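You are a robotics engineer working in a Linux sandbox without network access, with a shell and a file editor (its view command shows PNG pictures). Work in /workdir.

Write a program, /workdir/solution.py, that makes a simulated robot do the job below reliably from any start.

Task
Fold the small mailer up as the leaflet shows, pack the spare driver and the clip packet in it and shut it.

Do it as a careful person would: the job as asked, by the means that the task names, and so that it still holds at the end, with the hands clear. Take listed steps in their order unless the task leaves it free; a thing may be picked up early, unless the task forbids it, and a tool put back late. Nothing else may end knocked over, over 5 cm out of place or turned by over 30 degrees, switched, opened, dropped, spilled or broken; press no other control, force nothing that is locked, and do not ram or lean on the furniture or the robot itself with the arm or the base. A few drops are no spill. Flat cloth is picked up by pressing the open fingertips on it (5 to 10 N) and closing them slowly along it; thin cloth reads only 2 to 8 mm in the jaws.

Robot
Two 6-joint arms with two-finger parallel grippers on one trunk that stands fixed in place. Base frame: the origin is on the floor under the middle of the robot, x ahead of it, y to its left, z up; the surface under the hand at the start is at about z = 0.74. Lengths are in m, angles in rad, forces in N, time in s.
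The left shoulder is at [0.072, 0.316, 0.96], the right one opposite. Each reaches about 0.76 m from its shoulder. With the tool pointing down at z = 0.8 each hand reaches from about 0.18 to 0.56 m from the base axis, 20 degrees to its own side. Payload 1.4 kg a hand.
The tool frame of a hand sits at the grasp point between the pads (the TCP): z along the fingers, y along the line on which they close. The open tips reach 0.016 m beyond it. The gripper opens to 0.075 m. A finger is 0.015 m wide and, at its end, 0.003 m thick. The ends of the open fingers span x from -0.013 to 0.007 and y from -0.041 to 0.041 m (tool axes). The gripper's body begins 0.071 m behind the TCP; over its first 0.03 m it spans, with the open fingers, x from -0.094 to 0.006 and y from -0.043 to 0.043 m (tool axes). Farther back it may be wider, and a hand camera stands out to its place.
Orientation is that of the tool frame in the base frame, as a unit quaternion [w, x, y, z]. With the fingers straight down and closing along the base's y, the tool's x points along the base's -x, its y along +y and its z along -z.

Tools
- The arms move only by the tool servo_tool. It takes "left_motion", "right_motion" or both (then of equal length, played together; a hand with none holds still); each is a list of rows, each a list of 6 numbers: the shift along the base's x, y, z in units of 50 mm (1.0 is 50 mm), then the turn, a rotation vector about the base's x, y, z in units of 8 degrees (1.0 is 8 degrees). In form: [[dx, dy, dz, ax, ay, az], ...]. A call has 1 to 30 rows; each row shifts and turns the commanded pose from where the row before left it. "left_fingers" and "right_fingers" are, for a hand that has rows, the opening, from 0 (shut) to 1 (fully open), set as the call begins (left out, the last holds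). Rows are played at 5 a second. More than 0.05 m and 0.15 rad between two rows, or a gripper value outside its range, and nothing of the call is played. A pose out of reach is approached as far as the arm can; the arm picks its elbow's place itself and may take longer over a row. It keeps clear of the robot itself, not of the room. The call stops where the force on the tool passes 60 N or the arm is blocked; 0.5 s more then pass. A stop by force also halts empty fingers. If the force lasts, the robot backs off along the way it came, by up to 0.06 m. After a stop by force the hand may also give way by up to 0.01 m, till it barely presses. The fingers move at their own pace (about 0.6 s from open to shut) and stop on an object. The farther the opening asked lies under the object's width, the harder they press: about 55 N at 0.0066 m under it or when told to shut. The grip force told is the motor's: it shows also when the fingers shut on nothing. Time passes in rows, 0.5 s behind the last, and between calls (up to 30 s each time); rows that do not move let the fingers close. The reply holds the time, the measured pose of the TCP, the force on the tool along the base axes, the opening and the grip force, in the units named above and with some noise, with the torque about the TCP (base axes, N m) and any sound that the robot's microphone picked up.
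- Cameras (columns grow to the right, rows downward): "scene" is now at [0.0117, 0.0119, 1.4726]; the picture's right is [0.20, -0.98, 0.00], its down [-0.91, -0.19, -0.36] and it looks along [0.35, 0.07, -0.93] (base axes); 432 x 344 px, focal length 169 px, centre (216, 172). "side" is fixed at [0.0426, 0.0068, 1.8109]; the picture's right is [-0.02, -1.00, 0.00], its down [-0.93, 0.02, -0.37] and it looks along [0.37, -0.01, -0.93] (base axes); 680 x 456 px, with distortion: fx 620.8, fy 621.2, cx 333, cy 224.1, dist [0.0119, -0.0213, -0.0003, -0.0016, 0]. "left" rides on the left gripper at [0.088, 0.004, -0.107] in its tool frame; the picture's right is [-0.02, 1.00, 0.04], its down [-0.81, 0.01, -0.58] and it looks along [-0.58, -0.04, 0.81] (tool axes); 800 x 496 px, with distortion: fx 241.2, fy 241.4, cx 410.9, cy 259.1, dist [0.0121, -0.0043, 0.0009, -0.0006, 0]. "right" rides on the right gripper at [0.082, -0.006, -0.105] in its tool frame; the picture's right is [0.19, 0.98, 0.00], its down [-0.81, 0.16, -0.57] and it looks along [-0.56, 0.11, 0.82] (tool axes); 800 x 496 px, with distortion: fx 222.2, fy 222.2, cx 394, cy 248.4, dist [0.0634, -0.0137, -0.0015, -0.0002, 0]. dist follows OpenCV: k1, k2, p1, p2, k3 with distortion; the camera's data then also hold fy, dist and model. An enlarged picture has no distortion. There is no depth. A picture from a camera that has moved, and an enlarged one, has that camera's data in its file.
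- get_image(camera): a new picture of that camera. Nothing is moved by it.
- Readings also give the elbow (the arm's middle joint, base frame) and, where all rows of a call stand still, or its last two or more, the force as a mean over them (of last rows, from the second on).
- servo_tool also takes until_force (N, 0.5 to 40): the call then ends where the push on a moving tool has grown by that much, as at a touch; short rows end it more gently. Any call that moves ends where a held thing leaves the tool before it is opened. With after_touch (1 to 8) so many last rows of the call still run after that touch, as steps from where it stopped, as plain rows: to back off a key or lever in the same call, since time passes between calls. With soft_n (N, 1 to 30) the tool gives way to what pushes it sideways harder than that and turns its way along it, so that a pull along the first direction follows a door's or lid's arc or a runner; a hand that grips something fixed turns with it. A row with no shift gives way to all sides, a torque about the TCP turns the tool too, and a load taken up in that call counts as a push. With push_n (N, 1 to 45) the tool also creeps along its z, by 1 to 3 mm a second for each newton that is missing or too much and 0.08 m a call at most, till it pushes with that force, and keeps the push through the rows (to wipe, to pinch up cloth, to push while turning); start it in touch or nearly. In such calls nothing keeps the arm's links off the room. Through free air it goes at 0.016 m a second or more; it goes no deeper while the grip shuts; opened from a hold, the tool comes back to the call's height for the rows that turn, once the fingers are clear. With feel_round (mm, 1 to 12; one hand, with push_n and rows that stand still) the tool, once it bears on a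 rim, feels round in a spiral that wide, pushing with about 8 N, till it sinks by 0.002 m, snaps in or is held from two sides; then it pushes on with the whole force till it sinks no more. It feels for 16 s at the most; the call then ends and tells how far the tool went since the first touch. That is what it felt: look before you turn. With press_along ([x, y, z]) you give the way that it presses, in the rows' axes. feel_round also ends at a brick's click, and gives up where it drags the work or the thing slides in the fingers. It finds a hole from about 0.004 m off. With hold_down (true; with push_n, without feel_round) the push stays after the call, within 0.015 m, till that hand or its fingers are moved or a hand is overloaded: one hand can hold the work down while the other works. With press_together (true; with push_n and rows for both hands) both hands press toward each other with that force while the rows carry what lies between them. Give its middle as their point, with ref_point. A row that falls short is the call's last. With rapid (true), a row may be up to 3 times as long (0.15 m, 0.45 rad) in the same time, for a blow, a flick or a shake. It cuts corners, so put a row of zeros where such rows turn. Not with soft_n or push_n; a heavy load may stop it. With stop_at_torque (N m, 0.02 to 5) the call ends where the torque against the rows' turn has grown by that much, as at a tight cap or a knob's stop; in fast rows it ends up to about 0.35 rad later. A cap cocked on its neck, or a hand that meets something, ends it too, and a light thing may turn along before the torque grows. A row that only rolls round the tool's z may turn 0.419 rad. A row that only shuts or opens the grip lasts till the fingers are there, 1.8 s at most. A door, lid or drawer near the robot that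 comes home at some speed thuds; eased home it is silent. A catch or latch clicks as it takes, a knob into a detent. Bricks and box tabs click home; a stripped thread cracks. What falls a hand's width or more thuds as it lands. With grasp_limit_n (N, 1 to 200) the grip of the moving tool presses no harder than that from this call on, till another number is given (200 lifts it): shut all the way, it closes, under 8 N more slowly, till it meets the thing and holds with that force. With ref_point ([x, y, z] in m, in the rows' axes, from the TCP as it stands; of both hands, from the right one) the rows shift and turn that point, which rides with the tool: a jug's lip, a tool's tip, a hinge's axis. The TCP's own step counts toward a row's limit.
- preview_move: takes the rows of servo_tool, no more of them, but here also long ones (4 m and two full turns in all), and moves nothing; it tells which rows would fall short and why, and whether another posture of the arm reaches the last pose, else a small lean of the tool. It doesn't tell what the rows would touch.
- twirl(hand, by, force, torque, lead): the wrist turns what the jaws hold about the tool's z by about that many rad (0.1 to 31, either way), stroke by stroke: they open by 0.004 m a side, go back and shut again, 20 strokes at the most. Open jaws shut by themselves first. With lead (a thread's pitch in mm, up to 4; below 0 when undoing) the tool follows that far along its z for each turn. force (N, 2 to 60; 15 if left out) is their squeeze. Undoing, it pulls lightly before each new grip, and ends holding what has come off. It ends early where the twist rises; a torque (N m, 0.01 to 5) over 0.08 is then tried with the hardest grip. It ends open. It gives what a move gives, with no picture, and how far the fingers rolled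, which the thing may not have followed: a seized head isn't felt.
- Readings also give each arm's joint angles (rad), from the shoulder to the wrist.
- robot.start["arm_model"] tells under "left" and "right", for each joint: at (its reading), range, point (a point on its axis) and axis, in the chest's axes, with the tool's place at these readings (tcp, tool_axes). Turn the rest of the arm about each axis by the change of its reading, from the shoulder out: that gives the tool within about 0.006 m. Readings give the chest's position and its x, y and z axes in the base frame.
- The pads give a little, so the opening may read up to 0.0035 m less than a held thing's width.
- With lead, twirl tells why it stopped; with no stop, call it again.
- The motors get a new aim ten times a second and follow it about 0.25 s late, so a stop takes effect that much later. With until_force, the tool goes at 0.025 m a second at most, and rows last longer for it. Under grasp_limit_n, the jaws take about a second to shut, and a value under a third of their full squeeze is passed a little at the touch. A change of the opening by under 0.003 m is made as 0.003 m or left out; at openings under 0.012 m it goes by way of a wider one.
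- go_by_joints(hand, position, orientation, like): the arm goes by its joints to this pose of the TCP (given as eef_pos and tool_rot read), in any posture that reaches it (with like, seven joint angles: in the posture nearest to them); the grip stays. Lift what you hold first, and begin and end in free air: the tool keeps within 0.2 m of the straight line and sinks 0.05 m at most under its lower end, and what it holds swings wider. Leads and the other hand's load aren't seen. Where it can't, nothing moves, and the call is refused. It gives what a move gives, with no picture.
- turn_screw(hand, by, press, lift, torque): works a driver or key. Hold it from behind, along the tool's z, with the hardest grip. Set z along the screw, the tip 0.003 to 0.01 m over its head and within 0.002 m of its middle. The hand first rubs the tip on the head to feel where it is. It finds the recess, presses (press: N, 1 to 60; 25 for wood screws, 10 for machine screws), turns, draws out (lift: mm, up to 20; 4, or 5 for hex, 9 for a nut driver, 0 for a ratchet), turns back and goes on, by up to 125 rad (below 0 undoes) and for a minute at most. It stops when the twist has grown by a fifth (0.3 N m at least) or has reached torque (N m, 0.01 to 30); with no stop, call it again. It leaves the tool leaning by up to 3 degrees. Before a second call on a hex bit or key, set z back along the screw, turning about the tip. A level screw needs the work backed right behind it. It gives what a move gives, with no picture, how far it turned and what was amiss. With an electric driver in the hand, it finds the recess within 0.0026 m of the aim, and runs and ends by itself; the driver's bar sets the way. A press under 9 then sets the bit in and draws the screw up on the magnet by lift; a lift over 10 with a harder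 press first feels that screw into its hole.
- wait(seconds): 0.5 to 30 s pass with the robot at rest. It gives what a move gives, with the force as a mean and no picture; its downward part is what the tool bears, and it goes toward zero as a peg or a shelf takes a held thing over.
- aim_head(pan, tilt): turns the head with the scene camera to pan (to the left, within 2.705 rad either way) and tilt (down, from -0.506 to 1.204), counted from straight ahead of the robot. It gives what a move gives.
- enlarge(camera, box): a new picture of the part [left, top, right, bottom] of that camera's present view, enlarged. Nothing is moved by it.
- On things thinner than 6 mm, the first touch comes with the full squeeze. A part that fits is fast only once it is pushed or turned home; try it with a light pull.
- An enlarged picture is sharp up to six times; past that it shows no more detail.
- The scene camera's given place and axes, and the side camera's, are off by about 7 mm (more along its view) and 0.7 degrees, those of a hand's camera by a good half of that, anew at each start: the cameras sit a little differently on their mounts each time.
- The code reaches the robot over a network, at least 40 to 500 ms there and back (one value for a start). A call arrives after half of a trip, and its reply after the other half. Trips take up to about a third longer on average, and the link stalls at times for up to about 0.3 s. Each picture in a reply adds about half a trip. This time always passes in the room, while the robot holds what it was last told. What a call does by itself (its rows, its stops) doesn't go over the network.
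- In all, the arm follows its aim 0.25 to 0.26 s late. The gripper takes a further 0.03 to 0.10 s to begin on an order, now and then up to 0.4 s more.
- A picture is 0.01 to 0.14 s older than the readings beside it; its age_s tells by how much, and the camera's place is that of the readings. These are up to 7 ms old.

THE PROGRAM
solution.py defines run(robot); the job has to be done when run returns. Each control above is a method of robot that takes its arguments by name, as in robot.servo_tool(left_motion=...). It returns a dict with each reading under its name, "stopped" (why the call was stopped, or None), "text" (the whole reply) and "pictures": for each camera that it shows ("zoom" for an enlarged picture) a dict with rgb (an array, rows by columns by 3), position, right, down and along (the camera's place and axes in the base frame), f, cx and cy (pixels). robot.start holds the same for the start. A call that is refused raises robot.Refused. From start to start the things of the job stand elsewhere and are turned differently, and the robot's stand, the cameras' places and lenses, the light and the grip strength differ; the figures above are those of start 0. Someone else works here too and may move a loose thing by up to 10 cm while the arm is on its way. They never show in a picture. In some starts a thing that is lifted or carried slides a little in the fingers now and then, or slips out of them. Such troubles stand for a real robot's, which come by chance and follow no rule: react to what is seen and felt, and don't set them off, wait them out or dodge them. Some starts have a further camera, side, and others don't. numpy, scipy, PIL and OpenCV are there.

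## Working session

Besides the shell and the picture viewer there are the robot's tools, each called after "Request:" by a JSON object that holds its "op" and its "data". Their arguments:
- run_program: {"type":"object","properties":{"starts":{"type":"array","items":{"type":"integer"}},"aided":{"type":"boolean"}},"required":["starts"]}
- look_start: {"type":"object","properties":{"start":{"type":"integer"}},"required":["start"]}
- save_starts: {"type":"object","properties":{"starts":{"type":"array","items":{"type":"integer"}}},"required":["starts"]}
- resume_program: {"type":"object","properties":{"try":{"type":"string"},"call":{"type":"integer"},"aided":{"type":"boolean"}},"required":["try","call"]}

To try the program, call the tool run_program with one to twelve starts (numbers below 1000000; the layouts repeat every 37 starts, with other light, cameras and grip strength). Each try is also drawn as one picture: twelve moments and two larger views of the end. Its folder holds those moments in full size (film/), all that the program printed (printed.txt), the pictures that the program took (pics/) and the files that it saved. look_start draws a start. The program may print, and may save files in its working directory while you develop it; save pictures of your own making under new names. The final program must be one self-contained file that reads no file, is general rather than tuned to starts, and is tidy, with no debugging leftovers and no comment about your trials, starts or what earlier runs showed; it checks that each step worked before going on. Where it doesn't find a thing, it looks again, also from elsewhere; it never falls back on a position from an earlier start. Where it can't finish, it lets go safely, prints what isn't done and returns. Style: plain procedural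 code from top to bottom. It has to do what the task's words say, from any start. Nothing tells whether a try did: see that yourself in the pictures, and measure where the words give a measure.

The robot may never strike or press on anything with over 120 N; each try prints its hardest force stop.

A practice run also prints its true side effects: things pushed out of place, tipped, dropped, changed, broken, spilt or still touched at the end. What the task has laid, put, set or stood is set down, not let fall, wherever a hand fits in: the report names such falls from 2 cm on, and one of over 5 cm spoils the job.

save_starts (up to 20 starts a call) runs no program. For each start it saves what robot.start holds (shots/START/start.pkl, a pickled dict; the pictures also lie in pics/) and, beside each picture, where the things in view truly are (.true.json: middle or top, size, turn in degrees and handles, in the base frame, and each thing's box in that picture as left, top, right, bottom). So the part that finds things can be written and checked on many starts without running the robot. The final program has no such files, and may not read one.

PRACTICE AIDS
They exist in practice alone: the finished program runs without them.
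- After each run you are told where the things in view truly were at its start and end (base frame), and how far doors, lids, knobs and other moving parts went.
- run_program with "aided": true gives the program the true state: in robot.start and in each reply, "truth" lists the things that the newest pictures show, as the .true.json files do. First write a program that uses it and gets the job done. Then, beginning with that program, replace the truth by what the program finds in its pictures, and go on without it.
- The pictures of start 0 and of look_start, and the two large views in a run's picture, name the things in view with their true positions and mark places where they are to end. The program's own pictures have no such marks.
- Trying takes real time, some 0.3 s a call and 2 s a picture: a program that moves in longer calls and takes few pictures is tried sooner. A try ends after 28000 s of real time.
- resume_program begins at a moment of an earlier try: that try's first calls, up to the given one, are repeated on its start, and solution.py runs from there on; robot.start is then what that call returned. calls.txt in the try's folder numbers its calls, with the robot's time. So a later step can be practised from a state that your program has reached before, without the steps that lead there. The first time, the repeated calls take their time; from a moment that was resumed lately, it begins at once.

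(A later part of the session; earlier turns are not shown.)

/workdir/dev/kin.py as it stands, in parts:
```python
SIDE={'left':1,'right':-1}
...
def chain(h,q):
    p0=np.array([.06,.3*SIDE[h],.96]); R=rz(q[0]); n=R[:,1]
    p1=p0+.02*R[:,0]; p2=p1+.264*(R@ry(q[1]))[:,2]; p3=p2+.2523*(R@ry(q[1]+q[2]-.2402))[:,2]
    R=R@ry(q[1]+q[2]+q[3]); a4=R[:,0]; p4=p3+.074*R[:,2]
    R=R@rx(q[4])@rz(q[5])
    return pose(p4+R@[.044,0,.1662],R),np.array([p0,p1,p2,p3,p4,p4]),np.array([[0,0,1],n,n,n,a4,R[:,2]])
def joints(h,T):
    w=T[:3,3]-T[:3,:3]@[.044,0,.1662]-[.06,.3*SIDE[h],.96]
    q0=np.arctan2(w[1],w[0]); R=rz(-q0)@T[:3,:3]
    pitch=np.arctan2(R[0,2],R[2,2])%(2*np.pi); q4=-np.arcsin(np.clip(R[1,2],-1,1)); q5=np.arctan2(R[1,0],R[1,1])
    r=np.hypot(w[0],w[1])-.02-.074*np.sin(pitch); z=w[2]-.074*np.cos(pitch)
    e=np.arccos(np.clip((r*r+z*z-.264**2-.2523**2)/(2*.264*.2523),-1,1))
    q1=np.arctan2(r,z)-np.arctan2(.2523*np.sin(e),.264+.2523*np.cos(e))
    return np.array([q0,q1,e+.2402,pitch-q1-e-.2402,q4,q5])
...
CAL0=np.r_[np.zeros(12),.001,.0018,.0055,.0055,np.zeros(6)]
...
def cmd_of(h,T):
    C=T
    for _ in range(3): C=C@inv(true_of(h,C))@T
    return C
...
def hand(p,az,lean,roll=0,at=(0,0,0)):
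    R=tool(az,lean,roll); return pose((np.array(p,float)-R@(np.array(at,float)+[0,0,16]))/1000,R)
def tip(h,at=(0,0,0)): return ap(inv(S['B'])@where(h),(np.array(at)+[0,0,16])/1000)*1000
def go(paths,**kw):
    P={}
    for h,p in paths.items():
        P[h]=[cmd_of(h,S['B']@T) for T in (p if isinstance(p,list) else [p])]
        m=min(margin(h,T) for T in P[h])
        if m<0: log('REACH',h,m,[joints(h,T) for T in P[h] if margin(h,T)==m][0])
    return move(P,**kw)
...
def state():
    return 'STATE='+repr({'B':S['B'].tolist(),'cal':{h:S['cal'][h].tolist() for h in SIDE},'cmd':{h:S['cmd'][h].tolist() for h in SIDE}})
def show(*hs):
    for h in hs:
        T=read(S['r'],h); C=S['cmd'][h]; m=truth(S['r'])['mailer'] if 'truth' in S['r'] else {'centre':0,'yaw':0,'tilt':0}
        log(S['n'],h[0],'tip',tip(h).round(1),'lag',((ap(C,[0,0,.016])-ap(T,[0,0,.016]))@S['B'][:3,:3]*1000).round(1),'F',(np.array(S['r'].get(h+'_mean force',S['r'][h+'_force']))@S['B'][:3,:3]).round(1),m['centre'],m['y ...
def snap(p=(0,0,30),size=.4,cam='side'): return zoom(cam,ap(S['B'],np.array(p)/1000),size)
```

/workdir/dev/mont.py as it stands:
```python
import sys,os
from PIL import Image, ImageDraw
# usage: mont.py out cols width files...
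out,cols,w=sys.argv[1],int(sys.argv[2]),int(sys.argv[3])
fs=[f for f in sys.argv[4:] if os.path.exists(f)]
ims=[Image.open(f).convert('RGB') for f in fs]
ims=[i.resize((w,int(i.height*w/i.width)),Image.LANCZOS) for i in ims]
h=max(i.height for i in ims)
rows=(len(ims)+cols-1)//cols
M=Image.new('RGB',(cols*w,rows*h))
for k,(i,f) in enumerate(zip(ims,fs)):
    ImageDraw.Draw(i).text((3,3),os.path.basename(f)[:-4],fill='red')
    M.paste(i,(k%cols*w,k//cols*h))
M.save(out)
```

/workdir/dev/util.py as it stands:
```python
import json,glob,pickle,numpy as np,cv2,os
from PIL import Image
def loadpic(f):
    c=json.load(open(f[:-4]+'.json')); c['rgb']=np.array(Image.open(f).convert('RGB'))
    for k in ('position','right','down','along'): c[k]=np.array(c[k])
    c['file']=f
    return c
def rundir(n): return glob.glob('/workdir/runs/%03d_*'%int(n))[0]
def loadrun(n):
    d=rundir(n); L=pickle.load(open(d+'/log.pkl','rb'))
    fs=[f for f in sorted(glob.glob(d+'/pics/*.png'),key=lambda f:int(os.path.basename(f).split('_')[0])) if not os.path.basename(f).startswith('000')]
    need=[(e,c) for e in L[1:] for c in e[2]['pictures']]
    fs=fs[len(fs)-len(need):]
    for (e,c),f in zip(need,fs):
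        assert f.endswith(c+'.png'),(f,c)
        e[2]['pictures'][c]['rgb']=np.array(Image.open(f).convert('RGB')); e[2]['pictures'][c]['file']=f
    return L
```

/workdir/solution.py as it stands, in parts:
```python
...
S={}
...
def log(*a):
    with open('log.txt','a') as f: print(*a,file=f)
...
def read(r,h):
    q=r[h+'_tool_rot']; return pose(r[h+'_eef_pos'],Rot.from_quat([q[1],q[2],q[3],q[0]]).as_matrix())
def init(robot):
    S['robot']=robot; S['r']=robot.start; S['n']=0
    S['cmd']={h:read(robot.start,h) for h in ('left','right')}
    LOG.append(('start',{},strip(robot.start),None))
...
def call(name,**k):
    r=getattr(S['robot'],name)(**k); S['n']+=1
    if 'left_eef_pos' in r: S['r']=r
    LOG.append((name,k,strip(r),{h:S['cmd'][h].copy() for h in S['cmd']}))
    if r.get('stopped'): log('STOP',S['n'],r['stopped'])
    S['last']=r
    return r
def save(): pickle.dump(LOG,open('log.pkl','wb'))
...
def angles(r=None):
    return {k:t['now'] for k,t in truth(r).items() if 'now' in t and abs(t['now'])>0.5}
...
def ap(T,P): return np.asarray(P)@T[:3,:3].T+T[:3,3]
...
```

```bash
cd /workdir
python3 - <<'E'
s=open('dev/kin.py').read()
s=s.replace('''def go(paths,**kw):
    P={}
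    for h,p in paths.items():
        P[h]=[cmd_of(h,S['B']@T) for T in (p if isinstance(p,list) else [p])]''','''KP=np.array([80,80,80,10,10,10.])
def aim(h,w):
    T,F=w if isinstance(w,tuple) else (w,None)
    C=cmd_of(h,S['B']@T)
    if F is not None:
        q=joints(h,C); _,P,A=chain(h,q)
        C=chain(h,q+np.cross(A,ap(C,[0,0,.016])-P)@(S['B'][:3,:3]@F)*(1/KP+np.r_[0,CAL0[12:16],0]))[0]
    return C
def resume(robot,st):
    init(robot); S['B']=np.array(st['B']); S['cal']={h:np.array(st['cal'][h]) for h in SIDE}; S['cmd']={h:np.array(st['cmd'][h]) for h in SIDE}
    S['side']=call('get_image',camera='side')['pictures']['side']
    S['scene']=call('get_image',camera='scene')['pictures']['scene']
def sind(a): return np.sin(np.radians(a))
def cosd(a): return np.cos(np.radians(a))
def go(paths,**kw):
    P={}
    for h,p in paths.items():
        P[h]=[aim(h,T) for T in (p if isinstance(p,list) else [p])]''')
s=s.replace("R@(np.array(at,float)+[0,0,16])","R@(np.array(at,float)+[0,0,17.5])").replace("(np.array(at)+[0,0,16])","(np.array(at)+[0,0,17.5])")
open('dev/kin.py','w').write(s)
E
cat > dev/e4.py <<'E'
def run(robot):
    resume(robot,STATE)
    H=lambda z:hand([50,30,z],170,20,0,(6,0,0))
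    at=(0,-10.5,0)
    f=lambda y,z,lean=50: hand([-40,y,z],90,lean,90,at)
    go({'right':H(60),'left':f(-125,50)},right_fingers=0,left_fingers=.25)
    go({'right':[H(4),H(2),(H(2),[0,0,-5]),(H(2),[0,0,-10]),(H(2),[0,0,-15])],'left':[f(-122,10)]},rest=2,step=.015); show('left','right')
    go({'left':[f(-120,0),(f(-120,0),[0,0,-1.5])]},rest=2); show('left')
    go({'left':[(f(-110,0),[0,0,-1]),(f(-110,0),[0,2.5,-1])]},rest=2,step=.005); show('left'); snap((-40,-100,0),.2)
    def arc(a,r=58.5,F=2.5,lean=50): return (f(-51.5-r*cosd(a),r*sind(a),lean),[0,F*cosd(a)+.7*sind(a),-F*sind(a)+.7*cosd(a)])
    for a in (5,10,20,30,45):
        go({'left':arc(a)},rest=2,step=.004); show('left'); log(tip('left',at))
    call('get_image',camera='left'); snap((-40,-100,0),.2)
    go({'left':[f(-115,50),f(-135,50)]},rest=2,step=.01); show('left')
    call('wait',seconds=5); show('left')
    call('wait',seconds=20); show('left')
    call('get_image',camera='left')
    log(S['n'],state())
    save()
E
cat dev/{lib0,vis0,kin,st6,e4}.py > solution.py
```

```text
(no output)
```

Request:
{"op": "resume_program", "data": {"try": "006_start6", "call": 34, "aided": true}}

```text
start 6: the program ran to its end; ended at 102 s after 18 calls; force stops 0; side effects: spares is still touched; picture: runs/007_start6/film.png
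truly, at the start (base frame, m): small mailer middle [0.466, 0.007, 0.746], turned -107.0 degrees; spare driver middle [0.401, -0.362, 0.754], turned 126.0 degrees; small mailer inside top [0.47, 0.006, 0.748], turned -107.0 degrees; clip packet middle [0.589, 0.258, 0.753], turned -145.0 degrees; small mailer right front ear middle [0.359, -0.073, 0.746], turned to -0.0 degrees (shut 90.0, open 0.0); small mailer right inner wall middle [0.414, -0.167, 0.746], turned to -0.0 degrees (shut 90.0, open 0.0); small mailer right wall top middle [0.423, -0.137, 0.746], turned to -0.0 degrees (shut 90.0, open 0.0); small mailer right outer wall middle [0.432, -0.106, 0.746], turned to -0.0 degrees (shut 90.0, open 0.0); small mailer front wall middle [0.389, 0.03, 0.746], turned to 0.0 degrees (shut 90.0, open 0.0); small mailer right back ear middle [0.511, -0.119, 0.746], turned to 0.0 degrees (shut 90.0, open 0.0); small mailer back wall middle [0.543, -0.017, 0.746], turned to -0.0 degrees (shut 90.0, open 0.0); small mailer right lid wing middle [0.591, -0.133, 0.746], turned to 0.0 degrees (shut 90.0, open 0.0); small mailer left front ear middle [0.422, 0.132, 0.746], turned to -0.0 degrees (shut 90.0, open 0.0); small mailer left outer wall middle [0.5, 0.119, 0.746], turned to -0.0 degrees (shut 90.0, open 0.0); small mailer lid middle [0.619, -0.039, 0.746], turned to -0.0 degrees (shut 90.0, open 0.0); small mailer left back ear middle [0.573, 0.087, 0.746], turned to 0.0 degrees (shut 90.0, open 0.0)
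truly, at the end (base frame, m): small mailer middle [0.466, 0.007, 0.746], turned -107.0 degrees; spare driver middle [0.401, -0.362, 0.754], turned 126.0 degrees; small mailer inside top [0.47, 0.006, 0.748], turned -107.0 degrees; clip packet middle [0.589, 0.258, 0.753], turned -145.0 degrees; small mailer right outer wall middle [0.432, -0.106, 0.746], turned to 0.0 degrees (shut 90.0, open 0.0); small mailer right back ear middle [0.511, -0.119, 0.746], turned to 0.0 degrees (shut 90.0, open 0.0); small mailer back wall middle [0.543, -0.017, 0.746], turned to 0.0 degrees (shut 90.0, open 0.0); small mailer front wall middle [0.389, 0.03, 0.746], turned to -0.0 degrees (shut 90.0, open 0.0); small mailer right wall top middle [0.423, -0.137, 0.746], turned to -0.0 degrees (shut 90.0, open 0.0); small mailer left front ear middle [0.421, 0.132, 0.746], turned to -0.0 degrees (shut 90.0, open 0.0); small mailer right front ear middle [0.359, -0.073, 0.746], turned to 0.0 degrees (shut 90.0, open 0.0); small mailer right inner wall middle [0.414, -0.167, 0.746], turned to -0.0 degrees (shut 90.0, open 0.0); small mailer right lid wing middle [0.591, -0.133, 0.746], turned to 0.0 degrees (shut 90.0, open 0.0); small mailer lid middle [0.619, -0.039, 0.746], turned to -0.0 degrees (shut 90.0, open 0.0); small mailer left back ear middle [0.573, 0.087, 0.746], turned to -0.0 degrees (shut 90.0, open 0.0); small mailer left outer wall middle [0.5, 0.119, 0.746], turned to -0.0 degrees (shut 90.0, open 0.0)
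truly, parts that move: small mailer right front ear turns from 90 (shut) to 0 (open) degrees: -0 at the start, -0 to -0 on the way, 0 at the end; small mailer right inner wall turns from 90 (shut) to 0 (open) degrees: -0 at the start, -0 to -0 on the way, -0 at the end; small mailer right wall top turns from 90 (shut) to 0 (open) degrees: -0 at the start, -0 to -0 on the way, -0 at the end; small mailer right outer wall turns from 90 (shut) to 0 (open) degrees: -0 at the start, -0 to -0 on the way, 0 at the end; small mailer front wall turns from 90 (shut) to 0 (open) degrees: 0 at the start, 0 to 0 on the way, -0 at the end; small mailer right back ear turns from 90 (shut) to 0 (open) degrees: 0 at the start, 0 to 0 on the way, 0 at the end; small mailer back wall turns from 90 (shut) to 0 (open) degrees: -0 at the start, -0 to -0 on the way, 0 at the end; small mailer right lid wing turns from 90 (shut) to 0 (open) degrees: 0 at the start, 0 to 0 on the way, 0 at the end
```

```bash
cd /workdir; d=$(ls -d runs/* | tail -1); cut -c1-200 $d/log.txt; head -3 $d/calls.txt; tail -1 $d/calls.txt; python3 dev/mont.py v/a.png 2 600 $(ls $d/pics/*.png | tail -4)
```

```text
4 l tip [ -41.9 -116.    16.8] lag [1.9 0.9 1.3] F [ 0.1 -0.3  0.4] [0.466, 0.007, 0.746] -107.0 0 {}
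4 r tip [49.7 26.9 -1.2] lag [ 43.9 -37.2 -52. ] F [-0.8  0.3 15.5] [0.466, 0.007, 0.746] -107.0 0 {}
5 l tip [ -42.1 -114.6    7.1] lag [ 0.2 -5.  -6.2] F [ 0.1 -1.6  3.8] [0.466, 0.007, 0.746] -107.0 0 {}
6 l tip [-38.3 -96.6  12.1] lag [2.1 1.  2. ] F [-0.2 -0.4 -0.1] [0.466, 0.007, 0.746] -107.0 0 {}
8 l tip [-35.3 -90.2  23.4] lag [0.8 0.6 4. ] F [ 0.2  0.4 -1.1] [0.466, 0.007, 0.746] -107.0 0 {}
[-35.0817 -96.4434  14.9383]
9 l tip [-35.4 -89.2  28.4] lag [ 0.6 -0.5  3. ] F [ 0.6  0.3 -1.7] [0.466, 0.007, 0.746] -107.0 0 {}
[-35.1941 -95.5194  20.0039]
10 l tip [-36.6 -89.2  35.7] lag [1.3 0.4 3.2] F [ 0.1  0.3 -2.2] [0.466, 0.007, 0.746] -107.0 0 {}
[-36.4196 -95.5731  27.3341]
11 l tip [-37.4 -87.7  42.1] lag [1.3 1.  3.3] F [-0.3 -0.8 -1.4] [0.466, 0.007, 0.746] -107.0 0 {}
[-37.2837 -94.2071  33.815 ]
12 l tip [-38.5 -81.8  49.4] lag [1.  0.5 3.3] F [-0.2 -0.5 -1.6] [0.466, 0.007, 0.746] -107.0 0 {}
[-38.4651 -88.3973  41.2674]
15 l tip [ -41.3 -127.9   54.9] lag [ 1.3 -0.2  3.2] F [ 0.4  1.2 -1.7] [0.466, 0.007, 0.746] -107.0 0 {}
16 l tip [ -41.3 -127.9   54.9] lag [ 1.3 -0.2  3.2] F [ 0.3  0.5 -0.8] [0.466, 0.007, 0.746] -107.0 0 {}
17 l tip [ -41.3 -127.9   54.9] lag [ 1.3 -0.2  3.2] F [ 0.3  0.4 -0.9] [0.466, 0.007, 0.746] -107.0 0 {}
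18 STATE={'B': [[-0.29477592311655915, 0.9555664054113563, 0.0, 0.46699517597243395], [-0.9555664054113563, -0.29477592311655915, 0.0, 0.0048856878377005865], [0.0, 0.0, 1.0, 0.7476598011111983], [0.0
1 2.2 s servo_tool
2 5.2 s servo_tool
3 5.3 s get_image
52 101.7 s get_image
```

View /workdir/v/a.png

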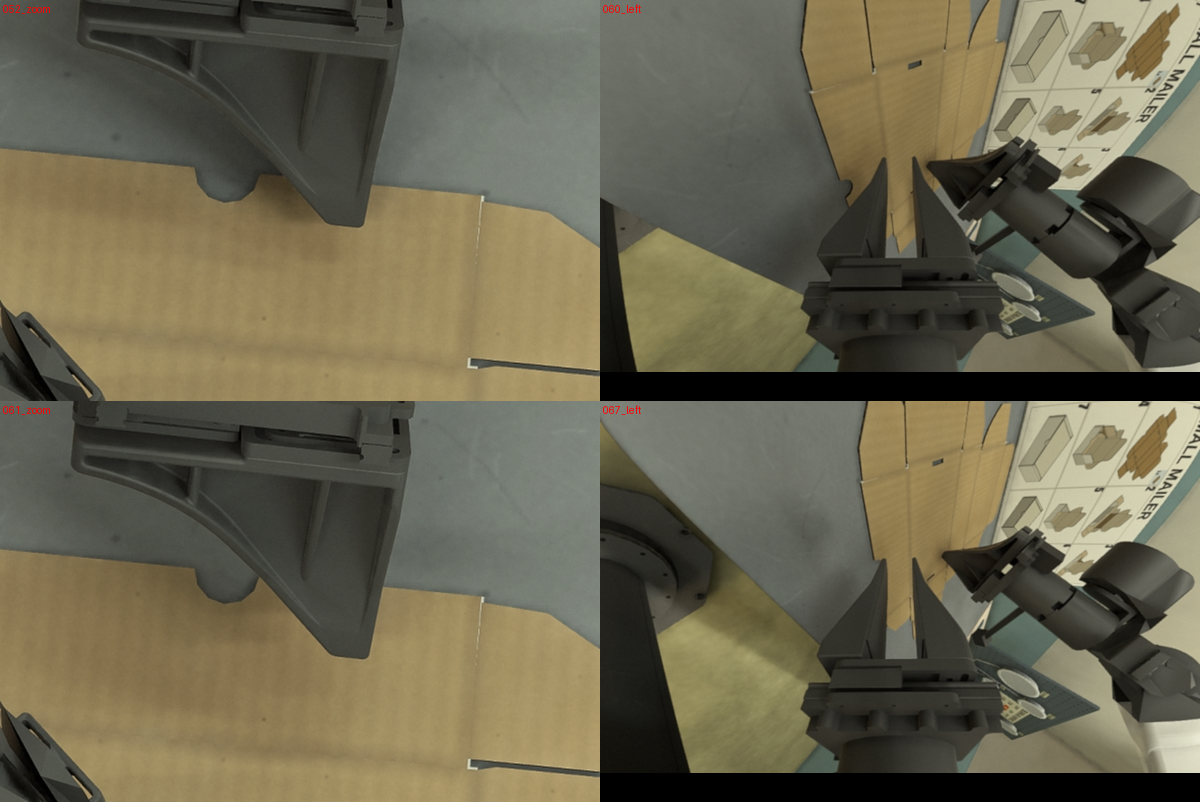

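```bash
cd /workdir; python3 - <<'E'
s=open('dev/kin.py').read()
s=s.replace("'tip',tip(h).round(1)","'tip',tip(h,S.get('at',{}).get(h,(0,0,0))).round(1)")
s=s.replace("'lag',((ap(C,[0,0,.016])-ap(T,[0,0,.016]))@S['B'][:3,:3]*1000).round(1)","'push',push(h).round(1)")
s+='''def push(h):
    T=read(S['r'],h); q=joints(h,T); _,P,A=chain(h,q); w=1/np.array([.5,.5,.5,.06,.06,.06])
    return np.linalg.lstsq(np.cross(A,ap(T,[0,0,.016])-P)*w[:,None],KP*(joints(h,S['cmd'][h])-q)*w,rcond=None)[0]@S['B'][:3,:3]
'''
open('dev/kin.py','w').write(s)
s=open('dev/e4.py').read()
s=s.replace("go({'left':[(f(-110,0),[0,0,-1]),(f(-110,0),[0,2.5,-1])]},rest=2,step=.005); show('left');","S['at']={'left':at}; go({'left':[(f(-105,-1.5),[0,0,-1.5])]},rest=2,step=.005); show('left'); go({'left':(f(-109,-1.5),[0,2.5,-1.5])},rest=2,step=.005); show('left');")
open('dev/e4.py','w').write(s)
E
cat dev/{lib0,vis0,kin,st6,e4}.py > solution.py; cat > dev/last.sh <<'E'
cd /workdir; d=$(ls -d runs/* | tail -1); grep -v STATE $d/log.txt | cut -c1-250; rm -f v/a.png; python3 dev/mont.py v/a.png ${2:-2} ${3:-500} $(ls -v $d/pics/*.png | tail -${1:-4})
E
```

```text
(no output)
```

Request:
{"op": "resume_program", "data": {"try": "006_start6", "call": 34, "aided": true}}

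```text
start 6: the program ran to its end; ended at 103 s after 19 calls; force stops 0; side effects: spares is still touched; picture: runs/008_start6/film.png
truly, at the start (base frame, m): small mailer middle [0.466, 0.007, 0.746], turned -107.0 degrees; spare driver middle [0.401, -0.362, 0.754], turned 126.0 degrees; small mailer inside top [0.47, 0.006, 0.748], turned -107.0 degrees; clip packet middle [0.589, 0.258, 0.753], turned -145.0 degrees; small mailer right front ear middle [0.359, -0.073, 0.746], turned to -0.0 degrees (shut 90.0, open 0.0); small mailer right inner wall middle [0.414, -0.167, 0.746], turned to -0.0 degrees (shut 90.0, open 0.0); small mailer right wall top middle [0.423, -0.137, 0.746], turned to -0.0 degrees (shut 90.0, open 0.0); small mailer right outer wall middle [0.432, -0.106, 0.746], turned to -0.0 degrees (shut 90.0, open 0.0); small mailer front wall middle [0.389, 0.03, 0.746], turned to 0.0 degrees (shut 90.0, open 0.0); small mailer right back ear middle [0.511, -0.119, 0.746], turned to 0.0 degrees (shut 90.0, open 0.0); small mailer back wall middle [0.543, -0.017, 0.746], turned to -0.0 degrees (shut 90.0, open 0.0); small mailer right lid wing middle [0.591, -0.133, 0.746], turned to 0.0 degrees (shut 90.0, open 0.0); small mailer left front ear middle [0.422, 0.132, 0.746], turned to -0.0 degrees (shut 90.0, open 0.0); small mailer left outer wall middle [0.5, 0.119, 0.746], turned to -0.0 degrees (shut 90.0, open 0.0); small mailer lid middle [0.619, -0.039, 0.746], turned to -0.0 degrees (shut 90.0, open 0.0); small mailer left back ear middle [0.573, 0.087, 0.746], turned to 0.0 degrees (shut 90.0, open 0.0)
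truly, at the end (base frame, m): small mailer middle [0.467, 0.007, 0.746], turned -107.0 degrees; spare driver middle [0.401, -0.362, 0.754], turned 126.0 degrees; small mailer inside top [0.471, 0.006, 0.748], turned -107.0 degrees; clip packet middle [0.589, 0.258, 0.753], turned -145.0 degrees; small mailer right outer wall middle [0.432, -0.105, 0.746], turned to 0.0 degrees (shut 90.0, open 0.0); small mailer right back ear middle [0.51, -0.119, 0.746], turned to 0.0 degrees (shut 90.0, open 0.0); small mailer back wall middle [0.544, -0.017, 0.746], turned to 0.0 degrees (shut 90.0, open 0.0); small mailer front wall middle [0.39, 0.031, 0.746], turned to -0.0 degrees (shut 90.0, open 0.0); small mailer right wall top middle [0.422, -0.136, 0.746], turned to -0.0 degrees (shut 90.0, open 0.0); small mailer left front ear middle [0.424, 0.133, 0.746], turned to 0.0 degrees (shut 90.0, open 0.0); small mailer right front ear middle [0.359, -0.072, 0.746], turned to 0.0 degrees (shut 90.0, open 0.0); small mailer right inner wall middle [0.413, -0.166, 0.746], turned to -0.0 degrees (shut 90.0, open 0.0); small mailer right lid wing middle [0.59, -0.135, 0.746], turned to 0.0 degrees (shut 90.0, open 0.0); small mailer lid middle [0.619, -0.041, 0.746], turned to -0.0 degrees (shut 90.0, open 0.0); small mailer left back ear middle [0.575, 0.086, 0.746], turned to 0.0 degrees (shut 90.0, open 0.0); small mailer left outer wall middle [0.502, 0.119, 0.746], turned to -0.0 degrees (shut 90.0, open 0.0)
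truly, parts that move: small mailer right front ear turns from 90 (shut) to 0 (open) degrees: -0 at the start, -0 to -0 on the way, 0 at the end; small mailer right inner wall turns from 90 (shut) to 0 (open) degrees: -0 at the start, -0 to -0 on the way, -0 at the end; small mailer right wall top turns from 90 (shut) to 0 (open) degrees: -0 at the start, -0 to -0 on the way, -0 at the end; small mailer right outer wall turns from 90 (shut) to 0 (open) degrees: -0 at the start, -0 to -0 on the way, 0 at the end; small mailer front wall turns from 90 (shut) to 0 (open) degrees: 0 at the start, 0 to 0 on the way, -0 at the end; small mailer right back ear turns from 90 (shut) to 0 (open) degrees: 0 at the start, 0 to 0 on the way, 0 at the end; small mailer back wall turns from 90 (shut) to 0 (open) degrees: -0 at the start, -0 to -0 on the way, 0 at the end; small mailer right lid wing turns from 90 (shut) to 0 (open) degrees: 0 at the start, 0 to 0 on the way, 0 at the end
```

```bash
bash /workdir/dev/last.sh
```

```text
4 l tip [ -43.  -116.3   16.7] push [ 0.2 -1.3  0.5] F [ 0.1 -0.4  0.4] [0.466, 0.007, 0.746] -107.0 0 {}
4 r tip [49.4 27.2 -1.2] push [  0.1  -0.5 -15.1] F [-0.9  0.4 15.6] [0.466, 0.007, 0.746] -107.0 0 {}
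5 l tip [ -42.1 -114.6    7.1] push [-0.2 -0.9 -1.9] F [ 0.3 -1.9  5. ] [0.466, 0.007, 0.746] -107.0 0 {}
6 l tip [ -40.  -110.8   -1.4] push [-1.3  5.2 -6.5] F [ 0.6 -8.7  8.7] [0.466, 0.007, 0.746] -107.0 0 {}
7 l tip [ -40.2 -106.3   -1.1] push [ 0.3 -0.4 -0.3] F [-0.2 -2.6  2. ] [0.467, 0.007, 0.746] -107.0 0 {}
9 l tip [-35.8 -97.3  14. ] push [ 0.3 -3.1  2.5] F [ 0.1  0.1 -1.1] [0.467, 0.007, 0.746] -107.0 0 {}
[-35.7919 -97.3223  13.9659]
10 l tip [-35.1 -96.1  18.9] push [ 0.3 -4.   2.2] F [ 0.6  0.5 -2.2] [0.467, 0.007, 0.746] -107.0 0 {}
[-35.0833 -96.0807  18.9266]
11 l tip [-35.6 -96.4  26.5] push [ 0.4 -2.4  1.5] F [ 0.2  0.2 -1.6] [0.467, 0.007, 0.746] -107.0 0 {}
[-35.6219 -96.4092  26.4722]
12 l tip [-37.2 -93.6  33. ] push [ 0.7 -3.2  2.2] F [ 0.1 -0.4 -1.1] [0.467, 0.007, 0.746] -107.0 0 {}
[-37.1922 -93.6476  33.0089]
13 l tip [-38.1 -89.2  40.4] push [ 0.5 -2.4  1.5] F [-0.5 -0.4 -2.2] [0.467, 0.007, 0.746] -107.0 0 {}
[-38.0902 -89.2326  40.4402]
16 l tip [ -41.1 -134.5   46.5] push [ 0.4 -5.2  3.6] F [-0.1  1.3 -1.2] [0.467, 0.007, 0.746] -107.0 0 {}
17 l tip [ -41.1 -134.5   46.5] push [ 0.4 -5.2  3.6] F [ 0.1  0.7 -0.7] [0.467, 0.007, 0.746] -107.0 0 {}
18 l tip [ -41.1 -134.5   46.5] push [ 0.4 -5.2  3.6] F [ 0.1  0.6 -0.7] [0.467, 0.007, 0.746] -107.0 0 {}
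```

```bash
cd /workdir; sed -i "s/,'push',push(h).round(1)//" dev/kin.py; cat > dev/e5.py <<'E'
def run(robot):
    resume(robot,STATE)
    H=lambda z:hand([-20,30,z],170,30,0,(6,0,0))
    go({'right':H(60)},right_fingers=0)
    go({'right':[H(4),H(2)]+[(H(2),[0,0,-F]) for F in (5,10,15,20)]},rest=2,step=.015); show('right')
    for lean,op in ((50,.25),(25,.25),(65,.4)):
        at=(0,-op*37.5-1,0); S['at']={'left':at}
        f=lambda y,z: hand([-40,y,z],90,lean,90,at)
        go({'left':[f(-125,50),f(-120,10)]},left_fingers=op)
        go({'left':[f(-118,0),(f(-118,0),[0,0,-1])]},rest=2); show('left')
        go({'left':[(f(-108,-1.5),[0,0,-1])]},rest=2,step=.005); show('left')
        y0=tip('left',at)[1]
        for up in (-1,0,.5,1,1.5,2,2.5,3,4):
            go({'left':(f(y0,-1),[0,6,up])},rest=2,step=.002); show('left')
            if tip('left',at)[2]>12: break
        call('get_image',camera='left')
        go({'left':[f(-115,30),f(-135,50)]},rest=2,step=.01); show('left')
    save()
E
cat dev/{lib0,vis0,kin,st6,e5}.py > solution.py
```

```text
(no output)
```

Request:
{"op": "resume_program", "data": {"try": "006_start6", "call": 34, "aided": true}}

```text
start 6: the program ran to its end; ended at 108 s after 27 calls; force stops 0; side effects: spares is still touched; picture: runs/009_start6/film.png
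truly, at the start (base frame, m): small mailer middle [0.466, 0.007, 0.746], turned -107.0 degrees; spare driver middle [0.401, -0.362, 0.754], turned 126.0 degrees; small mailer inside top [0.47, 0.006, 0.748], turned -107.0 degrees; clip packet middle [0.589, 0.258, 0.753], turned -145.0 degrees; small mailer right front ear middle [0.359, -0.073, 0.746], turned to -0.0 degrees (shut 90.0, open 0.0); small mailer right inner wall middle [0.414, -0.167, 0.746], turned to -0.0 degrees (shut 90.0, open 0.0); small mailer right wall top middle [0.423, -0.137, 0.746], turned to -0.0 degrees (shut 90.0, open 0.0); small mailer right outer wall middle [0.432, -0.106, 0.746], turned to -0.0 degrees (shut 90.0, open 0.0); small mailer front wall middle [0.389, 0.03, 0.746], turned to 0.0 degrees (shut 90.0, open 0.0); small mailer right back ear middle [0.511, -0.119, 0.746], turned to 0.0 degrees (shut 90.0, open 0.0); small mailer back wall middle [0.543, -0.017, 0.746], turned to -0.0 degrees (shut 90.0, open 0.0); small mailer right lid wing middle [0.591, -0.133, 0.746], turned to 0.0 degrees (shut 90.0, open 0.0); small mailer left front ear middle [0.422, 0.132, 0.746], turned to -0.0 degrees (shut 90.0, open 0.0); small mailer left outer wall middle [0.5, 0.119, 0.746], turned to -0.0 degrees (shut 90.0, open 0.0); small mailer lid middle [0.619, -0.039, 0.746], turned to -0.0 degrees (shut 90.0, open 0.0); small mailer left back ear middle [0.573, 0.087, 0.746], turned to 0.0 degrees (shut 90.0, open 0.0)
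truly, at the end (base frame, m): small mailer middle [0.466, 0.007, 0.746], turned -107.0 degrees; spare driver middle [0.401, -0.362, 0.754], turned 126.0 degrees; small mailer inside top [0.47, 0.005, 0.748], turned -107.0 degrees; clip packet middle [0.589, 0.258, 0.753], turned -145.0 degrees; small mailer back wall middle [0.543, -0.017, 0.746], turned to 0.0 degrees (shut 90.0, open 0.0); small mailer left back ear middle [0.573, 0.086, 0.746], turned to 0.0 degrees (shut 90.0, open 0.0); small mailer left outer wall middle [0.5, 0.119, 0.746], turned to 0.0 degrees (shut 90.0, open 0.0); small mailer front wall middle [0.389, 0.03, 0.747], turned to 0.7 degrees (shut 90.0, open 0.0); small mailer right back ear middle [0.511, -0.119, 0.746], turned to 0.0 degrees (shut 90.0, open 0.0); small mailer lid middle [0.619, -0.04, 0.746], turned to -0.0 degrees (shut 90.0, open 0.0); small mailer right outer wall middle [0.432, -0.106, 0.746], turned to 0.0 degrees (shut 90.0, open 0.0); small mailer left wall top middle [0.51, 0.15, 0.746], turned to -0.0 degrees (shut 90.0, open 0.0); small mailer left front ear middle [0.422, 0.132, 0.747], turned to 0.0 degrees (shut 90.0, open 0.0); small mailer left lid wing middle [0.647, 0.054, 0.746], turned to 0.0 degrees (shut 90.0, open 0.0); small mailer right front ear middle [0.359, -0.073, 0.747], turned to 0.0 degrees (shut 90.0, open 0.0); small mailer right wall top middle [0.423, -0.137, 0.746], turned to -0.0 degrees (shut 90.0, open 0.0)
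truly, parts that move: small mailer right front ear turns from 90 (shut) to 0 (open) degrees: -0 at the start, -0 to -0 on the way, 0 at the end; small mailer right inner wall turns from 90 (shut) to 0 (open) degrees: -0 at the start, -0 to -0 on the way, -0 at the end; small mailer right wall top turns from 90 (shut) to 0 (open) degrees: -0 at the start, -0 to -0 on the way, -0 at the end; small mailer right outer wall turns from 90 (shut) to 0 (open) degrees: -0 at the start, -0 to -0 on the way, 0 at the end; small mailer front wall turns from 90 (shut) to 0 (open) degrees: 0 at the start, 0 to 2.4 on the way, 0.7 at the end; small mailer right back ear turns from 90 (shut) to 0 (open) degrees: 0 at the start, 0 to 0 on the way, 0 at the end; small mailer back wall turns from 90 (shut) to 0 (open) degrees: -0 at the start, -0 to -0 on the way, 0 at the end; small mailer right lid wing turns from 90 (shut) to 0 (open) degrees: 0 at the start, 0 to 0 on the way, 0 at the end
```

```bash
bash /workdir/dev/last.sh
```

```text
4 r tip [-15.7  25.8  -4.6] F [-0.3  0.1 19.4] [0.466, 0.007, 0.746] -107.0 0 {}
6 l tip [ -42.8 -119.4   -1. ] F [-0.1 -2.   1.8] [0.466, 0.007, 0.746] -107.0 0 {}
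7 l tip [ -41.6 -113.1   -1.1] F [ 0.3 -6.3  7. ] [0.466, 0.007, 0.746] -107.0 0 {}
8 l tip [-30.6 -91.   17.7] F [ 0.1  0.1 -0.4] [0.466, 0.007, 0.746] -107.0 0 {}
10 l tip [ -41.6 -134.1   48.6] F [ 0.1  1.1 -1.6] [0.466, 0.007, 0.746] -107.0 0 {}
12 l tip [ -42.5 -121.2   -2.4] F [-0.5 -1.7  2.1] [0.466, 0.007, 0.746] -107.0 0 {}
13 l tip [ -42.  -116.3   -2.4] F [-0.1 -3.9  4. ] [0.466, 0.007, 0.746] -107.0 0 {}
14 l tip [ -40.5 -107.2   -0.9] F [-0.2 -3.4 -1. ] [0.466, 0.007, 0.746] -107.0 0 {'front wall': 0.6}
15 l tip [ -40.8 -107.2   -0.1] F [-0.6 -4.9 -1.5] [0.466, 0.007, 0.746] -107.0 0 {'front wall': 1.2}
16 l tip [ -40.8 -107.2    0.1] F [-0.6 -5.3 -1.2] [0.466, 0.007, 0.746] -107.0 0 {'front wall': 1.4}
17 l tip [ -40.5 -107.     1.1] F [ 0.4 -3.7 -1.7] [0.466, 0.007, 0.746] -107.0 0 {'front wall': 2.3}
18 l tip [ -40.5 -106.8    1.2] F [ 0.2 -4.6 -1.8] [0.466, 0.007, 0.746] -107.0 0 {'front wall': 2.4}
19 l tip [-29.1 -71.5  22.4] F [ 0.3  0.1 -1.7] [0.466, 0.007, 0.746] -107.0 0 {'front wall': 0.7}
21 l tip [ -43.2 -133.7   45.5] F [ 0.   0.9 -1.1] [0.466, 0.007, 0.746] -107.0 0 {'front wall': 0.7}
23 l tip [ -43.7 -123.5   29.7] F [-0.2 -0.9  0.3] [0.466, 0.007, 0.746] -107.0 0 {'front wall': 0.7}
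24 l tip [ -42.9 -115.3   28.6] F [ 0.3 -0.6  1.5] [0.466, 0.007, 0.746] -107.0 0 {'front wall': 0.7}
25 l tip [ -32.9 -104.8   48.1] F [-0.2  0.  -0.4] [0.466, 0.007, 0.746] -107.0 0 {'front wall': 0.7}
27 l tip [ -41.5 -137.7   84.8] F [ 0.2  1.2 -2.2] [0.466, 0.007, 0.746] -107.0 0 {'front wall': 0.7}
```

```bash
cd /workdir; cat > dev/e5.py <<'E'
def run(robot):
    resume(robot,STATE)
    H=lambda z:hand([-10,30,z],170,30,0,(6,0,0))
    go({'right':H(60)},right_fingers=0)
    go({'right':[H(4),H(2)]+[(H(2),[0,0,-F]) for F in (5,10,15,20)]},rest=2,step=.015); show('right')
    for lean,op,N,up in ((25,.25,5,1),(12,.25,5,1),(40,.25,5,1),(25,.25,7,1.5)):
        at=(0,-op*37.5,0); S['at']={'left':at}
        f=lambda y,z: hand([-40,y,z],90,lean,90,at)
        go({'left':[f(-125,50),f(-114,10)]},left_fingers=op)
        go({'left':[f(-112,0),(f(-112,-1),[0,0,-2])]},rest=2); show('left')
        go({'left':[(f(-111,-1.5),[0,2.5,-2]),(f(-109,-1.5),[0,N,-2])]},rest=2,step=.004); show('left')
        def arc(a,r=57.5): return (f(-51.5-r*cosd(a),r*sind(a)-1),[0,N*cosd(a)+up*sind(a),-N*sind(a)+up*cosd(a)])
        for a in (3,6,10,15,20,30,45,60):
            go({'left':arc(a)},step=.004); show('left')
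            if a>8 and angles().get('front wall',0)<2: break
        call('get_image',camera='left')
        go({'left':[f(-51.5-75*cosd(a),75*sind(a)),f(-135,70)]},rest=2,step=.01); show('left')
        if angles().get('front wall',0)>4: break
    call('wait',seconds=5); show('left')
    call('wait',seconds=20); show('left')
    log(S['n'],state())
    save()
E
cat dev/{lib0,vis0,kin,st6,e5}.py > solution.py
```

```text
(no output)
```

Request:
{"op": "resume_program", "data": {"try": "006_start6", "call": 34, "aided": true}}

```text
start 6: the program ran to its end; ended at 143 s after 38 calls; force stops 0; side effects: spares is still touched; picture: runs/010_start6/film.png
truly, at the start (base frame, m): small mailer middle [0.466, 0.007, 0.746], turned -107.0 degrees; spare driver middle [0.401, -0.362, 0.754], turned 126.0 degrees; small mailer inside top [0.47, 0.006, 0.748], turned -107.0 degrees; clip packet middle [0.589, 0.258, 0.753], turned -145.0 degrees; small mailer right front ear middle [0.359, -0.073, 0.746], turned to -0.0 degrees (shut 90.0, open 0.0); small mailer right inner wall middle [0.414, -0.167, 0.746], turned to -0.0 degrees (shut 90.0, open 0.0); small mailer right wall top middle [0.423, -0.137, 0.746], turned to -0.0 degrees (shut 90.0, open 0.0); small mailer right outer wall middle [0.432, -0.106, 0.746], turned to -0.0 degrees (shut 90.0, open 0.0); small mailer front wall middle [0.389, 0.03, 0.746], turned to 0.0 degrees (shut 90.0, open 0.0); small mailer right back ear middle [0.511, -0.119, 0.746], turned to 0.0 degrees (shut 90.0, open 0.0); small mailer back wall middle [0.543, -0.017, 0.746], turned to -0.0 degrees (shut 90.0, open 0.0); small mailer right lid wing middle [0.591, -0.133, 0.746], turned to 0.0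 degrees (shut 90.0, open 0.0); small mailer left front ear middle [0.422, 0.132, 0.746], turned to -0.0 degrees (shut 90.0, open 0.0); small mailer left outer wall middle [0.5, 0.119, 0.746], turned to -0.0 degrees (shut 90.0, open 0.0); small mailer lid middle [0.619, -0.039, 0.746], turned to -0.0 degrees (shut 90.0, open 0.0); small mailer left back ear middle [0.573, 0.087, 0.746], turned to 0.0 degrees (shut 90.0, open 0.0)
truly, at the end (base frame, m): small mailer middle [0.466, 0.007, 0.746], turned -107.0 degrees; spare driver middle [0.401, -0.362, 0.754], turned 126.0 degrees; small mailer inside top [0.47, 0.006, 0.748], turned -107.0 degrees; clip packet middle [0.589, 0.258, 0.753], turned -145.0 degrees; small mailer back wall middle [0.543, -0.017, 0.746], turned to 0.0 degrees (shut 90.0, open 0.0); small mailer front wall middle [0.389, 0.03, 0.747], turned to 0.9 degrees (shut 90.0, open 0.0); small mailer left back ear middle [0.573, 0.087, 0.746], turned to 0.0 degrees (shut 90.0, open 0.0); small mailer left outer wall middle [0.5, 0.119, 0.746], turned to 0.0 degrees (shut 90.0, open 0.0); small mailer right back ear middle [0.511, -0.119, 0.746], turned to 0.0 degrees (shut 90.0, open 0.0); small mailer right outer wall middle [0.432, -0.106, 0.746], turned to 0.0 degrees (shut 90.0, open 0.0); small mailer lid middle [0.619, -0.039, 0.746], turned to -0.0 degrees (shut 90.0, open 0.0); small mailer left wall top middle [0.51, 0.15, 0.746], turned to -0.0 degrees (shut 90.0, open 0.0); small mailer left front ear middle [0.422, 0.132, 0.747], turned to -0.0 degrees (shut 90.0, open 0.0); small mailer right front ear middle [0.359, -0.073, 0.747], turned to -0.0 degrees (shut 90.0, open 0.0); small mailer right wall top middle [0.423, -0.137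, 0.746], turned to -0.0 degrees (shut 90.0, open 0.0); small mailer left lid wing middle [0.647, 0.054, 0.746], turned to 0.0 degrees (shut 90.0, open 0.0)
truly, parts that move: small mailer right front ear turns from 90 (shut) to 0 (open) degrees: -0 at the start, -0 to -0 on the way, -0 at the end; small mailer right inner wall turns from 90 (shut) to 0 (open) degrees: -0 at the start, -0 to -0 on the way, -0 at the end; small mailer right wall top turns from 90 (shut) to 0 (open) degrees: -0 at the start, -0 to -0 on the way, -0 at the end; small mailer right outer wall turns from 90 (shut) to 0 (open) degrees: -0 at the start, -0 to -0 on the way, 0 at the end; small mailer front wall turns from 90 (shut) to 0 (open) degrees: 0 at the start, 0 to 3.4 on the way, 0.9 at the end; small mailer right back ear turns from 90 (shut) to 0 (open) degrees: 0 at the start, 0 to 0 on the way, 0 at the end; small mailer back wall turns from 90 (shut) to 0 (open) degrees: -0 at the start, -0 to -0 on the way, 0 at the end; small mailer right lid wing turns from 90 (shut) to 0 (open) degrees: 0 at the start, 0 to 0 on the way, 0 at the end
```

```bash
bash /workdir/dev/last.sh
```

```text
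4 r tip [-6.6 25.  -4.6] F [-0.9  0.4 19.4] [0.466, 0.007, 0.746] -107.0 0 {}
6 l tip [ -42.4 -115.4   -2.1] F [ 0.7 -1.2  4. ] [0.466, 0.007, 0.746] -107.0 0 {}
7 l tip [ -39.7 -106.9   -1.3] F [-1.3 -5.9  1.5] [0.466, 0.007, 0.746] -107.0 0 {}
8 l tip [ -39.6 -106.2    0.8] F [-0.2 -4.1 -1.2] [0.466, 0.007, 0.746] -107.0 0 {'front wall': 1.6}
9 l tip [ -39.5 -106.1    2.6] F [-0.7 -4.9 -2.3] [0.466, 0.007, 0.746] -107.0 0 {'front wall': 3.4}
10 l tip [-32.2 -78.2  26.5] F [-0.5 -1.8 -0.2] [0.466, 0.007, 0.746] -107.0 0 {'front wall': 0.9}
12 l tip [ -43.5 -135.5   66.5] F [-0.3  0.3 -1.4] [0.466, 0.007, 0.746] -107.0 0 {'front wall': 0.9}
14 l tip [ -42.9 -118.8   23. ] F [-0.2 -0.1 -0.3] [0.466, 0.007, 0.746] -107.0 0 {'front wall': 0.9}
15 l tip [ -42.1 -116.3   23. ] F [-0.5 -1.4 -0.1] [0.466, 0.007, 0.746] -107.0 0 {'front wall': 0.9}
16 l tip [ -41.8 -109.5   31.6] F [-1.2 -3.6  0.4] [0.466, 0.007, 0.746] -107.0 0 {'front wall': 0.9}
17 l tip [ -41.  -110.6   33.3] F [ 0.6  1.3 -2.3] [0.466, 0.007, 0.746] -107.0 0 {'front wall': 0.9}
18 l tip [ -42.  -109.9   37.3] F [ 1.7  3.3 -1.7] [0.466, 0.007, 0.746] -107.0 0 {'front wall': 0.9}
20 l tip [ -53.2 -180.3   80.3] F [-0.3 -0.4 -1.1] [0.466, 0.007, 0.746] -107.0 0 {'front wall': 0.9}
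22 l tip [ -53.  -164.     2.9] F [ 0.4 -0.1  0.9] [0.466, 0.007, 0.746] -107.0 0 {'front wall': 0.9}
23 l tip [ -42.6 -133.2   23. ] F [-0.4 -0.2 -0.9] [0.466, 0.007, 0.746] -107.0 0 {'front wall': 0.9}
24 l tip [ -39.8 -122.5   40.1] F [ 0.2 -0.3 -1.1] [0.466, 0.007, 0.746] -107.0 0 {'front wall': 0.9}
25 l tip [ -39.7 -122.3   42.6] F [ 0.6 -0.7 -0.8] [0.466, 0.007, 0.746] -107.0 0 {'front wall': 0.9}
26 l tip [ -40.4 -122.8   45.2] F [ 0.8  0.7 -1.9] [0.466, 0.007, 0.746] -107.0 0 {'front wall': 0.9}
28 l tip [ -51.8 -180.3   79.1] F [-0.7 -0.3 -1.3] [0.466, 0.007, 0.746] -107.0 0 {'front wall': 0.9}
30 l tip [ -52.2 -163.3    6.8] F [0.2 0.6 0.4] [0.466, 0.007, 0.746] -107.0 0 {'front wall': 0.9}
31 l tip [ -37.6 -109.8   34.7] F [ 0.3  0.5 -0.6] [0.466, 0.007, 0.746] -107.0 0 {'front wall': 0.9}
32 l tip [-35.1 -96.4  52.6] F [ 0.9  0.3 -0.8] [0.466, 0.007, 0.746] -107.0 0 {'front wall': 0.9}
33 l tip [-35.8 -97.7  54.4] F [ 0.1  0.3 -0.6] [0.466, 0.007, 0.746] -107.0 0 {'front wall': 0.9}
34 l tip [-36.4 -98.9  55.6] F [-0.6 -0.6 -0.1] [0.466, 0.007, 0.746] -107.0 0 {'front wall': 0.9}
36 l tip [ -52.7 -179.6   82.3] F [ 0.   0.8 -1.2] [0.466, 0.007, 0.746] -107.0 0 {'front wall': 0.9}
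37 l tip [ -52.7 -179.6   82.2] F [-0.3  0.3 -0.6] [0.466, 0.007, 0.746] -107.0 0 {'front wall': 0.9}
38 l tip [ -52.7 -179.6   82.2] F [-0.1  0.3 -0.6] [0.466, 0.007, 0.746] -107.0 0 {'front wall': 0.9}
```

```bash
cd /workdir/dev; python3 -c "
from util import *
exec(open('lib0.py').read()); exec(open('vis0.py').read()); exec(open('kin.py').read())
for n in (9,10):
  L=loadrun(n)
  for i,e in enumerate(L):
    t=[l for l in e[2]['text'].split('\n') if not l.startswith(('left_','right_','chest','head','clock','taken','left joints allow','right joints allow'))]
    if t: print(n,i,t)
"; python3 mont.py ../v/a.png 2 600 $(ls -v ../runs/010*/pics/*.png | tail -4 | head -2)
```

```text
9 22 ["left hand out of reach, approached as far as the arm can: row 8 (row 8: the arm would meet the robot's body; short by 0.02 m and 0.0 rad)"]
9 23 ["left hand out of reach, approached as far as the arm can: row 1 (row 1: the arm would meet the robot's body; short by 0.01 m and 0.0 rad)"]
10 13 ['left hand out of reach, approached as far as the arm can: row 4 (row 4: the arm would meet the other arm; short by 0.013 m and 0.0 rad)']
10 14 ['left hand out of reach, approached as far as the arm can: row 1 (row 1: the arm would meet the other arm; short by 0.011 m and 0.0 rad)']
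10 15 ['left hand out of reach, approached as far as the arm can: row 2 (row 2: the arm would meet the other arm; short by 0.003 m and 0.017 rad)']
```

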